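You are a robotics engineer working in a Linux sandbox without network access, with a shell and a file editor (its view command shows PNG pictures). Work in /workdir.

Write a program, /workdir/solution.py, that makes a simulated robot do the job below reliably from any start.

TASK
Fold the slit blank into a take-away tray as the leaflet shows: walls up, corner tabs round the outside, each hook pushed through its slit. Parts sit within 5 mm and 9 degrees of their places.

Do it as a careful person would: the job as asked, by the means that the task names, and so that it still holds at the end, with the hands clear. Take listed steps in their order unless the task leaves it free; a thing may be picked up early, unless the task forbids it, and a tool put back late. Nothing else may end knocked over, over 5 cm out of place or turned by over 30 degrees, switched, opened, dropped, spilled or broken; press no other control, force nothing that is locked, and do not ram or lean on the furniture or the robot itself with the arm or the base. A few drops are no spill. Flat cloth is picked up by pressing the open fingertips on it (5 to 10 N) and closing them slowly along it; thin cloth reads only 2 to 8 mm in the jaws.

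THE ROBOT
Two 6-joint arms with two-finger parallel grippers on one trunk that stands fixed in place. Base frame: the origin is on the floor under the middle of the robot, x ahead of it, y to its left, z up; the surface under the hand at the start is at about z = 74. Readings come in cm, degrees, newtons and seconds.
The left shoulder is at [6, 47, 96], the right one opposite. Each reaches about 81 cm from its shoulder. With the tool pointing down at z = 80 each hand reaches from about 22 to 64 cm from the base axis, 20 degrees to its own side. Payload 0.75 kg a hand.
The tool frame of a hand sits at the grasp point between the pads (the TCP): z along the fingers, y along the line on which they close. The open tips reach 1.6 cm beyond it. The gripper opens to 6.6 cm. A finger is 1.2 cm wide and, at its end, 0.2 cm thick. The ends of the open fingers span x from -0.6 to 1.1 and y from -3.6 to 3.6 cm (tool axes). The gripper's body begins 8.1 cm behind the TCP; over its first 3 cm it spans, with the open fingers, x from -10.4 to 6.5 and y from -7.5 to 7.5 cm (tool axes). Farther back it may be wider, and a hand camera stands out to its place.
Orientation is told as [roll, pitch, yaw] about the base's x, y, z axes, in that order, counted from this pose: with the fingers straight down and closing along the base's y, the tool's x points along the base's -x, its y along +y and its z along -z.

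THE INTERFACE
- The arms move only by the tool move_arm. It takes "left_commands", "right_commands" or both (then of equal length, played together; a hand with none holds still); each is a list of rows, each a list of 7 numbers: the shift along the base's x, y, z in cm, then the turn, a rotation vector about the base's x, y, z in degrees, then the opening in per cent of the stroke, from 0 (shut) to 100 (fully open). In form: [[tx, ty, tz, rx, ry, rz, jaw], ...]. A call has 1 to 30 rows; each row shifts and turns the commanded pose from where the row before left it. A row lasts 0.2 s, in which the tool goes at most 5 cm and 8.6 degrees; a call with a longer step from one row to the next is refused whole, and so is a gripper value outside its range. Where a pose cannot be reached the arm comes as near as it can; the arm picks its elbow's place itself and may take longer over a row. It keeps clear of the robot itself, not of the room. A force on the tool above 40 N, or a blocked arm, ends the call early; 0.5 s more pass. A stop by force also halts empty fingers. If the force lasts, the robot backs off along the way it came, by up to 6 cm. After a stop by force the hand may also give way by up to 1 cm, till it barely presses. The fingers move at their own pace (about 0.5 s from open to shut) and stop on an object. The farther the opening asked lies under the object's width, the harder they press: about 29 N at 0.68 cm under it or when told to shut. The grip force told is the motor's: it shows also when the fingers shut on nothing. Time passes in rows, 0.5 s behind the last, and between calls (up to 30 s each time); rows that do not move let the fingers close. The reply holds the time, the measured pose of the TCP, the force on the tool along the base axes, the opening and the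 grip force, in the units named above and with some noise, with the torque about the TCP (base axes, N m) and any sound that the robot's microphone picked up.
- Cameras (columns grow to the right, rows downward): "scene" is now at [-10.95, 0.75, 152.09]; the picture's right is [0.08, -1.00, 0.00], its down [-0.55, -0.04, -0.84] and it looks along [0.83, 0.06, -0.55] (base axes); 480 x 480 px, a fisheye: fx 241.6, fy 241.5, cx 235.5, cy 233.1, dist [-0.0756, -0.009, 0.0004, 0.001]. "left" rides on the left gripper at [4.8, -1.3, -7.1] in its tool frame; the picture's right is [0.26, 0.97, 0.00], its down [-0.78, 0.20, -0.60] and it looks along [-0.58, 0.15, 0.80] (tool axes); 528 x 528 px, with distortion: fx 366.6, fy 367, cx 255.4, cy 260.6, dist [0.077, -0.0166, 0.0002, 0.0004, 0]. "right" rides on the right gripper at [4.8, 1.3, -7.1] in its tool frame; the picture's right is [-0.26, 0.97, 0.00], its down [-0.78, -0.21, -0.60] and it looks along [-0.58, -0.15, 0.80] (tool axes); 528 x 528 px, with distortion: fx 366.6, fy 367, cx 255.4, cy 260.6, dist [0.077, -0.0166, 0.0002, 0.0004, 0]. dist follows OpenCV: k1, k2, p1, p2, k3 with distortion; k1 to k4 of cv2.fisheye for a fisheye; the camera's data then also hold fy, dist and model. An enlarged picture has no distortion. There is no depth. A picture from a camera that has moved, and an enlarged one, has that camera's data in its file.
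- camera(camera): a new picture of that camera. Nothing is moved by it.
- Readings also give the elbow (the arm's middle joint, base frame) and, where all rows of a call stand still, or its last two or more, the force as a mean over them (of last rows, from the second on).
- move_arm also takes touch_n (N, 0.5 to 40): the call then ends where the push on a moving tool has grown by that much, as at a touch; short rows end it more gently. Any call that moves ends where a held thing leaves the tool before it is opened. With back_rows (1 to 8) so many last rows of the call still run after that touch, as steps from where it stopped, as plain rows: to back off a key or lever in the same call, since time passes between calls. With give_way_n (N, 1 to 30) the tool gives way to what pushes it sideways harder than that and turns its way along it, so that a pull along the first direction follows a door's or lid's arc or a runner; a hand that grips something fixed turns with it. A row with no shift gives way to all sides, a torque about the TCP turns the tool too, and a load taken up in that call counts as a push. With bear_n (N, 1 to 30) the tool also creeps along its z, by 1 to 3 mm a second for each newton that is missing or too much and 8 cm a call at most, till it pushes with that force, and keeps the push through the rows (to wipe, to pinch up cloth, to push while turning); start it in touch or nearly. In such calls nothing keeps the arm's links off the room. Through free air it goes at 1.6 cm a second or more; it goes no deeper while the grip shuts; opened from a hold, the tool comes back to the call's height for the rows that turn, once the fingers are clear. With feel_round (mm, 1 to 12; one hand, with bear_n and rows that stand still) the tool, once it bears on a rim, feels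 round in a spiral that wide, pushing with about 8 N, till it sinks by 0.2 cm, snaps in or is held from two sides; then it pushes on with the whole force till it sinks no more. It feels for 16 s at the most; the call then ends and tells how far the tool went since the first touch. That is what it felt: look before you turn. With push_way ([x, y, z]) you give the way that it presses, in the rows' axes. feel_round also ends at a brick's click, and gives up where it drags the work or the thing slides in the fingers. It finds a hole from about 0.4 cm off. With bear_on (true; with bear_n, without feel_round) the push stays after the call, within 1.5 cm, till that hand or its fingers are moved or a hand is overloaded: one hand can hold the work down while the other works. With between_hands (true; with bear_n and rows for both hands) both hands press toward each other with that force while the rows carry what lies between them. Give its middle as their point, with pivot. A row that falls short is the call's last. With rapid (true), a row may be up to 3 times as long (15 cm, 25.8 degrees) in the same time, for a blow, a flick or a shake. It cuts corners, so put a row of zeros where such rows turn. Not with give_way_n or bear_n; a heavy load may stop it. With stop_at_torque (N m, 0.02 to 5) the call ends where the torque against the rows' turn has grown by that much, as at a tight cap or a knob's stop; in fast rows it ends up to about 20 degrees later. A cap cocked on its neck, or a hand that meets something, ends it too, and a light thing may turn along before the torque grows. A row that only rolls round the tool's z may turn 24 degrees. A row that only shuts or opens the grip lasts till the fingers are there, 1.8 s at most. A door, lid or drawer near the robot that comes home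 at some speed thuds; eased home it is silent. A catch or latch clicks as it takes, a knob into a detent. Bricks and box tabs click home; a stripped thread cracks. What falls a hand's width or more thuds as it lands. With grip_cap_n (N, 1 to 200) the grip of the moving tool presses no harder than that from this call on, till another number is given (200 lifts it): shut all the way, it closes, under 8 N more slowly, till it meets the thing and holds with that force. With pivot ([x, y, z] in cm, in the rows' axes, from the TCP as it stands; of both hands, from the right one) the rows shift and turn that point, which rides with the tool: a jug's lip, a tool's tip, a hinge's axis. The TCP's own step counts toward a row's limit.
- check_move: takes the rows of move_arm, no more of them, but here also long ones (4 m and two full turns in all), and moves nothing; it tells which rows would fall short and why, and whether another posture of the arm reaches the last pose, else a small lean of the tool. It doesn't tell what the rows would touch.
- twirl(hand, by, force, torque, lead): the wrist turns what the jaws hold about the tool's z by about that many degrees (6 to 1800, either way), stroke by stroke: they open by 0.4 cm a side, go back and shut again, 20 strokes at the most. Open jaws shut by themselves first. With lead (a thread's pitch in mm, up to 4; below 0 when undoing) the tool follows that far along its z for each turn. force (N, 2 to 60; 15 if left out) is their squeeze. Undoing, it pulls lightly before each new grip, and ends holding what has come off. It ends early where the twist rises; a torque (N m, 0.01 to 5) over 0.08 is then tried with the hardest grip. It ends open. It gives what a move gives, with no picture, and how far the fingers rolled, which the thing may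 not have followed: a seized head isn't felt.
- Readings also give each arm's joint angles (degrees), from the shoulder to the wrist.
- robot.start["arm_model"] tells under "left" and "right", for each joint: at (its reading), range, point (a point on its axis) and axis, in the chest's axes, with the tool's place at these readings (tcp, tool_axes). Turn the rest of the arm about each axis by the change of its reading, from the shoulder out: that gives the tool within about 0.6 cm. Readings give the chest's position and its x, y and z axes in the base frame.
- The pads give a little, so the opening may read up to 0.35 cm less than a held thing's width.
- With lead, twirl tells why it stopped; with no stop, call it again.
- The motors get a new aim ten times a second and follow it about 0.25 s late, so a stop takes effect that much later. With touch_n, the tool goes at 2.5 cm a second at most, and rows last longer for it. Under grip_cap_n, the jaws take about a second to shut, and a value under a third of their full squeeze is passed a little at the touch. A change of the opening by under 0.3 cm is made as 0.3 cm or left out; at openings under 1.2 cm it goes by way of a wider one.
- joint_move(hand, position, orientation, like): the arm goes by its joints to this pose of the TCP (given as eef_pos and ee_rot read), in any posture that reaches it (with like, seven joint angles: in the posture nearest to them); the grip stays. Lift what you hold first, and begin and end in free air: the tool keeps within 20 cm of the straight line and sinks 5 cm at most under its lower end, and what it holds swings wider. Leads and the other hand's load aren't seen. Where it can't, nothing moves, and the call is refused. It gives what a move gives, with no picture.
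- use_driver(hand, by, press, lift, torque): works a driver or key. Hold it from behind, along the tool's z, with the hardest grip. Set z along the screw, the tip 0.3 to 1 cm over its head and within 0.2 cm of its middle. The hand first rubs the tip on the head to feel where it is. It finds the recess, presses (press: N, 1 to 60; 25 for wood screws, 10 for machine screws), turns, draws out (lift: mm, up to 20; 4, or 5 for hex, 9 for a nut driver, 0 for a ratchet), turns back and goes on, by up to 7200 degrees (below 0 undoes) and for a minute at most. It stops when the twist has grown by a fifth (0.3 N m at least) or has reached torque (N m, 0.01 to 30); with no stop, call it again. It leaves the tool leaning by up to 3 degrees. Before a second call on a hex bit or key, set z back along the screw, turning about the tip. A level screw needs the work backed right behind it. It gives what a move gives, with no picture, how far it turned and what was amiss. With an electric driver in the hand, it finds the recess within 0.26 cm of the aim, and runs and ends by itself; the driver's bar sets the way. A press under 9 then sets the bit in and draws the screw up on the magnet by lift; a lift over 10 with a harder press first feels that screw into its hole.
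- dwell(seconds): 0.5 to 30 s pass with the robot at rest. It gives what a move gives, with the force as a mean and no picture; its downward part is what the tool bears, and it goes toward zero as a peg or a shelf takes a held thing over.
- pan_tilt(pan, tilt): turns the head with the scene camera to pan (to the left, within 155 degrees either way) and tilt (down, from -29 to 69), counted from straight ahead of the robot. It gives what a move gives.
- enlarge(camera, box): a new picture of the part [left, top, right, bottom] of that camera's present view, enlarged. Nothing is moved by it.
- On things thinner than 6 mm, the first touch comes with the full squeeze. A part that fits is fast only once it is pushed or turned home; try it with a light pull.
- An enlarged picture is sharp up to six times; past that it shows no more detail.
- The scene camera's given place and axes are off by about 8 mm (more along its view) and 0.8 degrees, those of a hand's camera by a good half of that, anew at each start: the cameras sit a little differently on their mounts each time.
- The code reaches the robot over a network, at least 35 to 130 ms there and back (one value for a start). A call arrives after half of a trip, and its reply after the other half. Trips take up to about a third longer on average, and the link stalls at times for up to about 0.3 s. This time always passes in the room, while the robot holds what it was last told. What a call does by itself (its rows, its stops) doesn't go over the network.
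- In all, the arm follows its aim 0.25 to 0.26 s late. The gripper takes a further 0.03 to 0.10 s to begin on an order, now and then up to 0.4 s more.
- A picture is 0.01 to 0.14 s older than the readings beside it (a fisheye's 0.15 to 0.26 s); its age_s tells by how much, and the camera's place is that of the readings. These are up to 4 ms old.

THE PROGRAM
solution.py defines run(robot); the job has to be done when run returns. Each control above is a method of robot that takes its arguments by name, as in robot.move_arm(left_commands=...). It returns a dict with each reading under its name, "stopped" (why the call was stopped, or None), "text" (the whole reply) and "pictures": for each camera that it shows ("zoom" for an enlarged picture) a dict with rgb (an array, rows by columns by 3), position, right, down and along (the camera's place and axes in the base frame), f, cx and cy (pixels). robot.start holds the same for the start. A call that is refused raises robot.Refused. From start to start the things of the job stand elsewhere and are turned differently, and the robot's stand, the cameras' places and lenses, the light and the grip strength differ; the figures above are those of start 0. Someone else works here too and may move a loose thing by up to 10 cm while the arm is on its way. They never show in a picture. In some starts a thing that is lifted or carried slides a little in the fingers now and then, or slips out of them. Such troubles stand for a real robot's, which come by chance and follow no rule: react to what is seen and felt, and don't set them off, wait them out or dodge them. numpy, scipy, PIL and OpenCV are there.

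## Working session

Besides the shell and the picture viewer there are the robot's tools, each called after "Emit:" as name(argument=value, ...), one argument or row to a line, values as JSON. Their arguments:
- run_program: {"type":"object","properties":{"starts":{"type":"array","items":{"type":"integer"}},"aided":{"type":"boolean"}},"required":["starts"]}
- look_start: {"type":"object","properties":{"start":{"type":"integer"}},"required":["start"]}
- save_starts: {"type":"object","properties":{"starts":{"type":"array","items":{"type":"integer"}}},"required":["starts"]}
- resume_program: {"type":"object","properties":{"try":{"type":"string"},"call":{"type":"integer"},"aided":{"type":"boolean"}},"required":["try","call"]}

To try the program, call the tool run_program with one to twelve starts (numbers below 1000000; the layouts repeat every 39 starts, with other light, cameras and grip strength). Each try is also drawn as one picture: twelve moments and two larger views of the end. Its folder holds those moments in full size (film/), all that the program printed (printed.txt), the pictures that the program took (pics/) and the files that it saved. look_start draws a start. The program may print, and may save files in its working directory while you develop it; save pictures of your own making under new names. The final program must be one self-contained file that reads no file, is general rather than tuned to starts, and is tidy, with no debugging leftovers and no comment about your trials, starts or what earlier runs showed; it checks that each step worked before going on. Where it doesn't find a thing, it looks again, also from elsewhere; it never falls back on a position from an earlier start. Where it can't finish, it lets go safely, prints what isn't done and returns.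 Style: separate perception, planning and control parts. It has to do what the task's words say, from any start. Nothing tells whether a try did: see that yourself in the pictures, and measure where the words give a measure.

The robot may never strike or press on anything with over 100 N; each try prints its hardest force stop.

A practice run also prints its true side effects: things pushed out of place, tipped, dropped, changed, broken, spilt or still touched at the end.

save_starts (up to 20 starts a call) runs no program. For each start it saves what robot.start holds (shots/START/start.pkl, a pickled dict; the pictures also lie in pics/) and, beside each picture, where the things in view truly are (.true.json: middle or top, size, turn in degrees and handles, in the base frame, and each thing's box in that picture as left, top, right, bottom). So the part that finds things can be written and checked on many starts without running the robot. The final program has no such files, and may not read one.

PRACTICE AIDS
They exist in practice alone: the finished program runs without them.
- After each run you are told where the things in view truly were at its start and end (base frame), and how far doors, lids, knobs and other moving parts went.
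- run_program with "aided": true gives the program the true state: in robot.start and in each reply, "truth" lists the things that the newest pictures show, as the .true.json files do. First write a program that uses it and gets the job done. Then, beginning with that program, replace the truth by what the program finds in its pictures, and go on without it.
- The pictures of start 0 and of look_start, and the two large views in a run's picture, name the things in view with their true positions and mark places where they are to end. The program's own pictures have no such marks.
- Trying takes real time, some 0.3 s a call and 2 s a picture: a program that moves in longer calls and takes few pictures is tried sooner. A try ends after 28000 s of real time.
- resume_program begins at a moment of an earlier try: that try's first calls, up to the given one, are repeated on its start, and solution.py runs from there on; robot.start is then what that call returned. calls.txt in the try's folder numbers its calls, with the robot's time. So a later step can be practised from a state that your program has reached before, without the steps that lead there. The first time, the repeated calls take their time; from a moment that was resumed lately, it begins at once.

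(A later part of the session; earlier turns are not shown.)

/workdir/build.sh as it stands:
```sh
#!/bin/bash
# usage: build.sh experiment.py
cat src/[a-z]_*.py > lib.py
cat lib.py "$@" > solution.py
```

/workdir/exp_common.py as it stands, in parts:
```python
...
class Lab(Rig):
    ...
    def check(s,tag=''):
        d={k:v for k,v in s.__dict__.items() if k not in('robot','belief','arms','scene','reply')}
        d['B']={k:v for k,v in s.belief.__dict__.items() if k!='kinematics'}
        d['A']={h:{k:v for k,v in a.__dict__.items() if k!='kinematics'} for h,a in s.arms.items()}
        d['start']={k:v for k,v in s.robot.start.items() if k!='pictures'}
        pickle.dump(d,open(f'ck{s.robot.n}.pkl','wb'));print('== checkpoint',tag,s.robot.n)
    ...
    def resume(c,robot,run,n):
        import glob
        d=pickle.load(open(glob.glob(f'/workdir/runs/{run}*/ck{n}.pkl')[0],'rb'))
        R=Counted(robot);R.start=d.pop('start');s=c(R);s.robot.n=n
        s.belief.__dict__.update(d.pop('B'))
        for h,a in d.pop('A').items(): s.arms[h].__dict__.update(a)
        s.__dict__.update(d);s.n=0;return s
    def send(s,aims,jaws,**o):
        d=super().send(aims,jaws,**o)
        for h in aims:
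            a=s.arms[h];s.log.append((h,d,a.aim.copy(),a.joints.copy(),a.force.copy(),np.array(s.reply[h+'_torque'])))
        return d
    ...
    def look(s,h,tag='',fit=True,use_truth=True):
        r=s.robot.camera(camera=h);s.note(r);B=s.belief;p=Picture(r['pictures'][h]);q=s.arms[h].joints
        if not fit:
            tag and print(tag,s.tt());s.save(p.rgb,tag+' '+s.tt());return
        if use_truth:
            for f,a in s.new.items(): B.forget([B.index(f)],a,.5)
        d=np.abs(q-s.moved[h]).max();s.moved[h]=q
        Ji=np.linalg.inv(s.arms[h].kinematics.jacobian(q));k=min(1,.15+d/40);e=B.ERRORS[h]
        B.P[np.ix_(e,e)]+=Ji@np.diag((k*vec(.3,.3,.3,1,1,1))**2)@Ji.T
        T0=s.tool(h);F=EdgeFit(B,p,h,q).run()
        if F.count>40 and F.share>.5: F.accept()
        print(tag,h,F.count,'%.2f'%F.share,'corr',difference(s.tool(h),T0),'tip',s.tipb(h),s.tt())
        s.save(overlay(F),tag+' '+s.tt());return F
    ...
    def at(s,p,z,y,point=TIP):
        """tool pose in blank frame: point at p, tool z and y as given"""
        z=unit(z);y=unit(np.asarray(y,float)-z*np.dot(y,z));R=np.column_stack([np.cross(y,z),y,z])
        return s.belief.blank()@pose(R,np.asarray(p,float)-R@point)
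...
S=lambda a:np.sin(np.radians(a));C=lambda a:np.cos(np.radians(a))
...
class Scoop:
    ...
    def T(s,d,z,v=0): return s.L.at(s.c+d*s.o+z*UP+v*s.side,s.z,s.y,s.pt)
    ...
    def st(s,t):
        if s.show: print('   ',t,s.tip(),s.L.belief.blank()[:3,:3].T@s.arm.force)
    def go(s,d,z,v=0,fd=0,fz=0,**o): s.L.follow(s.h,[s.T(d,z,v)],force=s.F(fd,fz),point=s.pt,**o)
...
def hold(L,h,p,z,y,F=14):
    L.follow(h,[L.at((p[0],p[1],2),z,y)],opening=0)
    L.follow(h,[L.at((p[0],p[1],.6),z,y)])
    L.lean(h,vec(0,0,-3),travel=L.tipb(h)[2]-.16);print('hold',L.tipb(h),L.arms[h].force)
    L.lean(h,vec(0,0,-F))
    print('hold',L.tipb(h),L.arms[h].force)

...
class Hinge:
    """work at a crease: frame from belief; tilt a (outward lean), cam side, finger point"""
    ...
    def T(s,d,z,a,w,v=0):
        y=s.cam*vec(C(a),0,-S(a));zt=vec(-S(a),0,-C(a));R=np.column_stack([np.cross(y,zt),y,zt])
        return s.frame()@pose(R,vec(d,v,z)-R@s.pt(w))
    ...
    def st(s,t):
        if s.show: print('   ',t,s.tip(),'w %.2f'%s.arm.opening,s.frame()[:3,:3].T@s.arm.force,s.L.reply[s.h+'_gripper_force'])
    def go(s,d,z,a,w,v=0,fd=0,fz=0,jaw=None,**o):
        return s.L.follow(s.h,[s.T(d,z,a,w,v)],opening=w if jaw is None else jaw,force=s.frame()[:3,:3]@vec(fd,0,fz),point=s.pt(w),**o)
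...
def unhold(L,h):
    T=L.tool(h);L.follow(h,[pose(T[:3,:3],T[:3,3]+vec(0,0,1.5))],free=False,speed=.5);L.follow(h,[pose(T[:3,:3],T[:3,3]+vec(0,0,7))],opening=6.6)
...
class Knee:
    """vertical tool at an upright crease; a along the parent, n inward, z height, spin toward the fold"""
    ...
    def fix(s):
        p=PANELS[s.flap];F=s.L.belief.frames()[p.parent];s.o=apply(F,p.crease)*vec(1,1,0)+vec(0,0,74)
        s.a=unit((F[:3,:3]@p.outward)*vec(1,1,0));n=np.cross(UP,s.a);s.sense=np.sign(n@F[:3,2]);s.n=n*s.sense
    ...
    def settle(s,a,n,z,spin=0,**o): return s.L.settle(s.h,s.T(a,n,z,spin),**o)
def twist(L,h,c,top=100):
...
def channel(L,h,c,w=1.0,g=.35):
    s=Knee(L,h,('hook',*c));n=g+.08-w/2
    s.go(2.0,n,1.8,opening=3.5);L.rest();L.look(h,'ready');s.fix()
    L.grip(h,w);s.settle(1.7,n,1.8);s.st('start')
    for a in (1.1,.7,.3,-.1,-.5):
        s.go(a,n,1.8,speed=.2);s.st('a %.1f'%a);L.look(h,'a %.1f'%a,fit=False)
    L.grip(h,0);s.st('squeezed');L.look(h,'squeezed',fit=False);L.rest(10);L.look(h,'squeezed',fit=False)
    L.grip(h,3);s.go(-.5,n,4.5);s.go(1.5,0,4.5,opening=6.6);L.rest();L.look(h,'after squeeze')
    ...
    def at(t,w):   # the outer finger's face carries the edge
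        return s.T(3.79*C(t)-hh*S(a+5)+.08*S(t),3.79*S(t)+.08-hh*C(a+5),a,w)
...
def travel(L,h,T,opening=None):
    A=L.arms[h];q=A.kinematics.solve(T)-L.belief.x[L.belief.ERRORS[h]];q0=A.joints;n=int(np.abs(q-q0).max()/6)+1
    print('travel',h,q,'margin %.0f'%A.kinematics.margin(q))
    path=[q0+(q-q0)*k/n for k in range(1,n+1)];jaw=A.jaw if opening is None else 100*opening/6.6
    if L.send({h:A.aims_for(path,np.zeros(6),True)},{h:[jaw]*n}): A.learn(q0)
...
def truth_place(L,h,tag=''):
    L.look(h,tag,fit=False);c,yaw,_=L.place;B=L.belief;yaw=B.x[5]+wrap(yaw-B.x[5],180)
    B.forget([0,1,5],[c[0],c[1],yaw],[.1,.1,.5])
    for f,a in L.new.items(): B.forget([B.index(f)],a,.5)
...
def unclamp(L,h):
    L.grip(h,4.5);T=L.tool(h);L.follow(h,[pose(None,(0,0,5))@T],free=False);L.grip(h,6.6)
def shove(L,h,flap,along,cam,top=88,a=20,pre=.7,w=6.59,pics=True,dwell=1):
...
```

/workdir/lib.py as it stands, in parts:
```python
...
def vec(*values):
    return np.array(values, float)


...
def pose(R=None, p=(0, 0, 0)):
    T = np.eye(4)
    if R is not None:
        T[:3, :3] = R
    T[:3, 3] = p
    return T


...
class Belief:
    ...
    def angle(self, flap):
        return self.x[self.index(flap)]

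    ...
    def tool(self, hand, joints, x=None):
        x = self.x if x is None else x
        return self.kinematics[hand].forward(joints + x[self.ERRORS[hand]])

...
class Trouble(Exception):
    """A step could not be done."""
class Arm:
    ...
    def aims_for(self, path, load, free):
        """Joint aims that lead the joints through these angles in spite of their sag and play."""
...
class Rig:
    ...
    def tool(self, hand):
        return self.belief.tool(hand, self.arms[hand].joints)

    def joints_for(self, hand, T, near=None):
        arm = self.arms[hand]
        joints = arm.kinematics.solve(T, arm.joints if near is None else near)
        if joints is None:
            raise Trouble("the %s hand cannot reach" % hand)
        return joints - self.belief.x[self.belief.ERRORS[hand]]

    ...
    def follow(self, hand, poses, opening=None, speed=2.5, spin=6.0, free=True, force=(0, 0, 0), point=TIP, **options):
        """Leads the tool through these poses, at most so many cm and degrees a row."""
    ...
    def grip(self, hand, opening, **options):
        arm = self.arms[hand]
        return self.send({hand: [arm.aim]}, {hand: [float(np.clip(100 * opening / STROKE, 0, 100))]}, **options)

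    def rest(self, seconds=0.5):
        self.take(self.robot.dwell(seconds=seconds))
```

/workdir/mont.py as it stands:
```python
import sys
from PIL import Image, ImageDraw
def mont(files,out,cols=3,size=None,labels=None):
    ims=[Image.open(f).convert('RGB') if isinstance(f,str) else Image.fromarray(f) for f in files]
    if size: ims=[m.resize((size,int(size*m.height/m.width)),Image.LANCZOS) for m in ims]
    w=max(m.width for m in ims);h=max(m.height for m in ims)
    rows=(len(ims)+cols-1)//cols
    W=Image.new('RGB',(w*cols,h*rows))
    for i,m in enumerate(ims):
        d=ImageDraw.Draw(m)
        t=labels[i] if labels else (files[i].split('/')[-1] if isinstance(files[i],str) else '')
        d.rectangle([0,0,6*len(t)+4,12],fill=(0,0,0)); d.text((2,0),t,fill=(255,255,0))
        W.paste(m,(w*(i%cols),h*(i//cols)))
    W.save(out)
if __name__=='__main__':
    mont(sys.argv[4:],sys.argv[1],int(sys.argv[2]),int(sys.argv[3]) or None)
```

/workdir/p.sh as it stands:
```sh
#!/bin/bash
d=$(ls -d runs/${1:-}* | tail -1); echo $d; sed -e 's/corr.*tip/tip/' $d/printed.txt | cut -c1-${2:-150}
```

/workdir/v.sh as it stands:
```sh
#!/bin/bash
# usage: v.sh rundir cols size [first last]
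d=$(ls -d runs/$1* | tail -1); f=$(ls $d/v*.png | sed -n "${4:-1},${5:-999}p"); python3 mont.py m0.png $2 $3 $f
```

```bash
cd /workdir && cat >> exp_common.py <<'EOF'
def lclamp(L,h,flap,along,cam,lean=15,deep=2.6,pics=False,look=True):
    s=Hinge(L,h,flap,along,cam);A=s.arm;t0=L.belief.angle(flap)
    if look:
        L.follow(h,[s.T(3.79*C(t0)*.6,6,0,0)],opening=6.6);L.rest();L.look(h,'clamp');t0=L.belief.angle(flap)
    lean=lean*np.clip((45-t0)/20,0,1)
    h0=min(deep,(3.79*S(t0)+.08-.08*C(t0)-.15)/C(lean+5))
    def state(t):
        a=lean*np.clip((65-t)/25,0,1);hh=h0+(deep-h0)*np.clip((t-max(t0,40))/max(1,80-max(t0,40)),0,1)
        y=vec(C(a),-S(a));up=vec(S(a),C(a));E=vec(3.79*C(t)+.08*S(t),3.79*S(t)+.08-.08*C(t))
        w=hh/np.tan(np.radians(t+a))+.16/S(t+a)-.094*hh;p=E-hh*up-.094*hh*y-max(w,0)/2*y
        return p[0],p[1],a,w
    d,z,a,w=state(t0);w0=min(6.6,max(w,0)+1.4);print('    clamp from %.0f'%t0,vec(d,z,a,w))
    L.follow(h,[s.T(d,3.79*S(t0)+1.5,a,0)],opening=w0);L.follow(h,[s.T(d,z+.6,a,0)]);L.follow(h,[s.T(d,z+.7*S(a),a,0)]);s.st('beside')
    ts=np.linspace(t0,max(t0,84),14);path=[];q=None;jaws=[]
    for t in ts:
        d,z,a,w=state(t);q=L.joints_for(h,s.T(d,z,a,0),q);path.append(q);jaws.append(100*(w-.35)/6.6 if w>.5 else 0)
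    aims=A.aims_for(path,np.zeros(6),False)
    for i,j in ((0,1),(1,4),(4,8),(8,14)) if pics else ((0,1),(1,14)):
        L.send({h:aims[i:j]},{h:jaws[i:j]});s.st('closing')
        if pics: L.look(h,'closing',fit=False)
    if A.opening<.05 or A.opening>.5: raise Trouble('no clamp')
    return s
EOF
cat > e18.py <<'EOF'
def run(robot):
    L=Lab.resume(robot,'049',167)
    unclamp(L,'right');truth_place(L,'right','free')
    lclamp(L,'left',('side',-1),-4,-1,pics=True)
    truth_place(L,'right','clamped');L.check('clamped')
    s=Knee(L,'right',('hook',1,-1));travel(L,'right',s.T(2,1,8))
    twist(L,'right',(1,-1));L.check('twisted')
    channel(L,'right',(1,-1));L.check('hooked')
EOF
./build.sh exp_common.py e18.py
```

```text
(no output)
```

Emit:
resume_program(
  try="049_start2",
  call=167,
  aided=true,
)

```text
start 2: the program crashed; ended at 257 s after 18 calls; force stops 0; side effects: none; picture: runs/050_start2/film.png
truly, at the start (base frame, cm): slit tray blank middle [35.3, 4.4, 74.1], turned -80.0 degrees; slit tray blank right end wall middle [38.3, -12.2, 74.1], turned to 0.0 degrees (shut 90.0, open 0.0); slit tray blank front right corner tab middle [25.5, -14.4, 74.1], turned to 0.0 degrees (shut 90.0, open 0.0); slit tray blank left end wall middle [32.4, 21.1, 74.1], turned to 0.0 degrees (shut 90.0, open 0.0); slit tray blank front side wall middle [22.8, 2.2, 74.1], turned to 0.0 degrees (shut 90.0, open 0.0); slit tray blank back left corner tab middle [45.1, 23.3, 74.1], turned to 0.0 degrees (shut 90.0, open 0.0); slit tray blank back right corner tab middle [51.0, -9.9, 74.1], turned to 0.0 degrees (shut 90.0, open 0.0); slit tray blank back left hook middle [44.7, 25.4, 74.1], turned to 0.0 degrees (shut 90.0,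 open 0.0); slit tray blank back right hook middle [51.4, -12.0, 74.1], turned to 0.0 degrees (shut 90.0, open 0.0); slit tray blank back side wall middle [47.9, 6.7, 74.1], turned to 0.0 degrees (shut 90.0, open 0.0); tray leaflet middle [72.1, -5.3, 87.3], turned -78.0 degrees
truly, at the end (base frame, cm): slit tray blank middle [42.0, 0.1, 74.1], turned -88.0 degrees; slit tray blank front side wall middle [29.3, -0.4, 74.6], turned to 14.3 degrees (shut 90.0, open 0.0); slit tray blank right end wall middle [42.5, -15.0, 76.0], turned to 89.8 degrees (shut 90.0, open 0.0); slit tray blank front right hook middle [30.2, -19.0, 76.1], turned to 1.4 degrees (shut 90.0, open 0.0); slit tray blank front right corner tab middle [29.8, -17.0, 75.2], turned to 24.1 degrees (shut 90.0, open 0.0); slit tray blank back side wall middle [54.7, 0.5, 74.2], turned to 1.3 degrees (shut 90.0, open 0.0); tray leaflet middle [72.1, -5.3, 87.3], turned -78.0 degrees
truly, parts that move: slit tray blank right end wall turns from 90 (shut) to 0 (open) degrees: 0 at the start, 0 to 97.4 on the way, 89.8 at the end; slit tray blank front right corner tab turns from 90 (shut) to 0 (open) degrees: 0 at the start, 0 to 24.1 on the way, 24.1 at the end; slit tray blank left end wall turns from 90 (shut) to 0 (open) degrees: 0 at the start, 0 to 94.7 on the way, 94.7 at the end; slit tray blank front side wall turns from 90 (shut) to 0 (open) degrees: 0 at the start, 0 to 17.5 on the way, 14.3 at the end; slit tray blank back left corner tab turns from 90 (shut) to 0 (open) degrees: 0 at the start, 0 to 23.1 on the way, 22.8 at the end; slit tray blank back right corner tab turns from 90 (shut) to 0 (open) degrees: 0 at the start, 0 to 24.7 on the way, 24.7 at the end; slit tray blank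 back left hook turns from 90 (shut) to 0 (open) degrees: 0 at the start, 0 to 1.4 on the way, 1.4 at the end; slit tray blank back right hook turns from 90 (shut) to 0 (open) degrees: 0 at the start, 0 to 0 on the way, 0 at the end
free E+=90 S-=17 H+-=1 T+-=24 T--=31 E-=95 S+=1 ([41.0, 0.1, 74.1], -88.0, 0)
clamp left 202 0.91 corr [-0.35 -0.32  0.17  0.19  0.6  -0.42] tip [ -3.59 -13.52   6.16] E+=90 S-=17 H+-=1 T+-=24 T--=31 E-=95 S+=1 ([41.0, 0.1, 74.1], -88.0, 0)
    clamp from 17 [ 2.38  0.39 15.    1.85]
    beside [ 3.84  0.13 -0.01] w 3.28 [-1.93  2.26  3.3 ] 0.1
    closing [ 3.03  0.22 -0.05] w 1.48 [ 0.47 -0.92  4.5 ] 0.2
closing S-=14 E+=90 T--=31 H+-=1 T+-=24 T++=25 E-=95 S+=1 ([41.7, 0.1, 74.1], -88.0, 0)
    closing [2.71 1.09 0.03] w 0.76 [ 0.68 -0.52 -6.8 ] 0.0
closing S-=14 E+=90 T--=31 H+-=1 T+-=24 E-=95 S+=1 ([42.0, 0.1, 74.1], -88.0, 0)
    closing [ 1.65  1.46 -0.05] w 0.49 [  6.14 -11.31   1.9 ] 0.0
closing S-=14 E+=90 T--=31 H+-=1 T+-=24 E-=95 S+=1 ([42.0, 0.1, 74.1], -88.0, 0)
    closing [0.09 1.1  0.07] w 0.00 [  5.65 -10.99   1.6 ] 20.1
closing S-=14 E+=90 T--=31 H+-=1 T+-=24 E-=95 S+=1 ([42.0, 0.1, 74.1], -88.0, 0)
Traceback (most recent call last):
  File "solution.py", line 1325, in run
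    lclamp(L,'left',('side',-1),-4,-1,pics=True)
    ~~~~~~^^^^^^^^^^^^^^^^^^^^^^^^^^^^^^^^^^^^^^
  File "solution.py", line 1320, in lclamp
    if A.opening<.05 or A.opening>.5: raise Trouble('no clamp')
                                      ^^^^^^^^^^^^^^^^^^^^^^^^^
<run_path>.Trouble: no clamp
```

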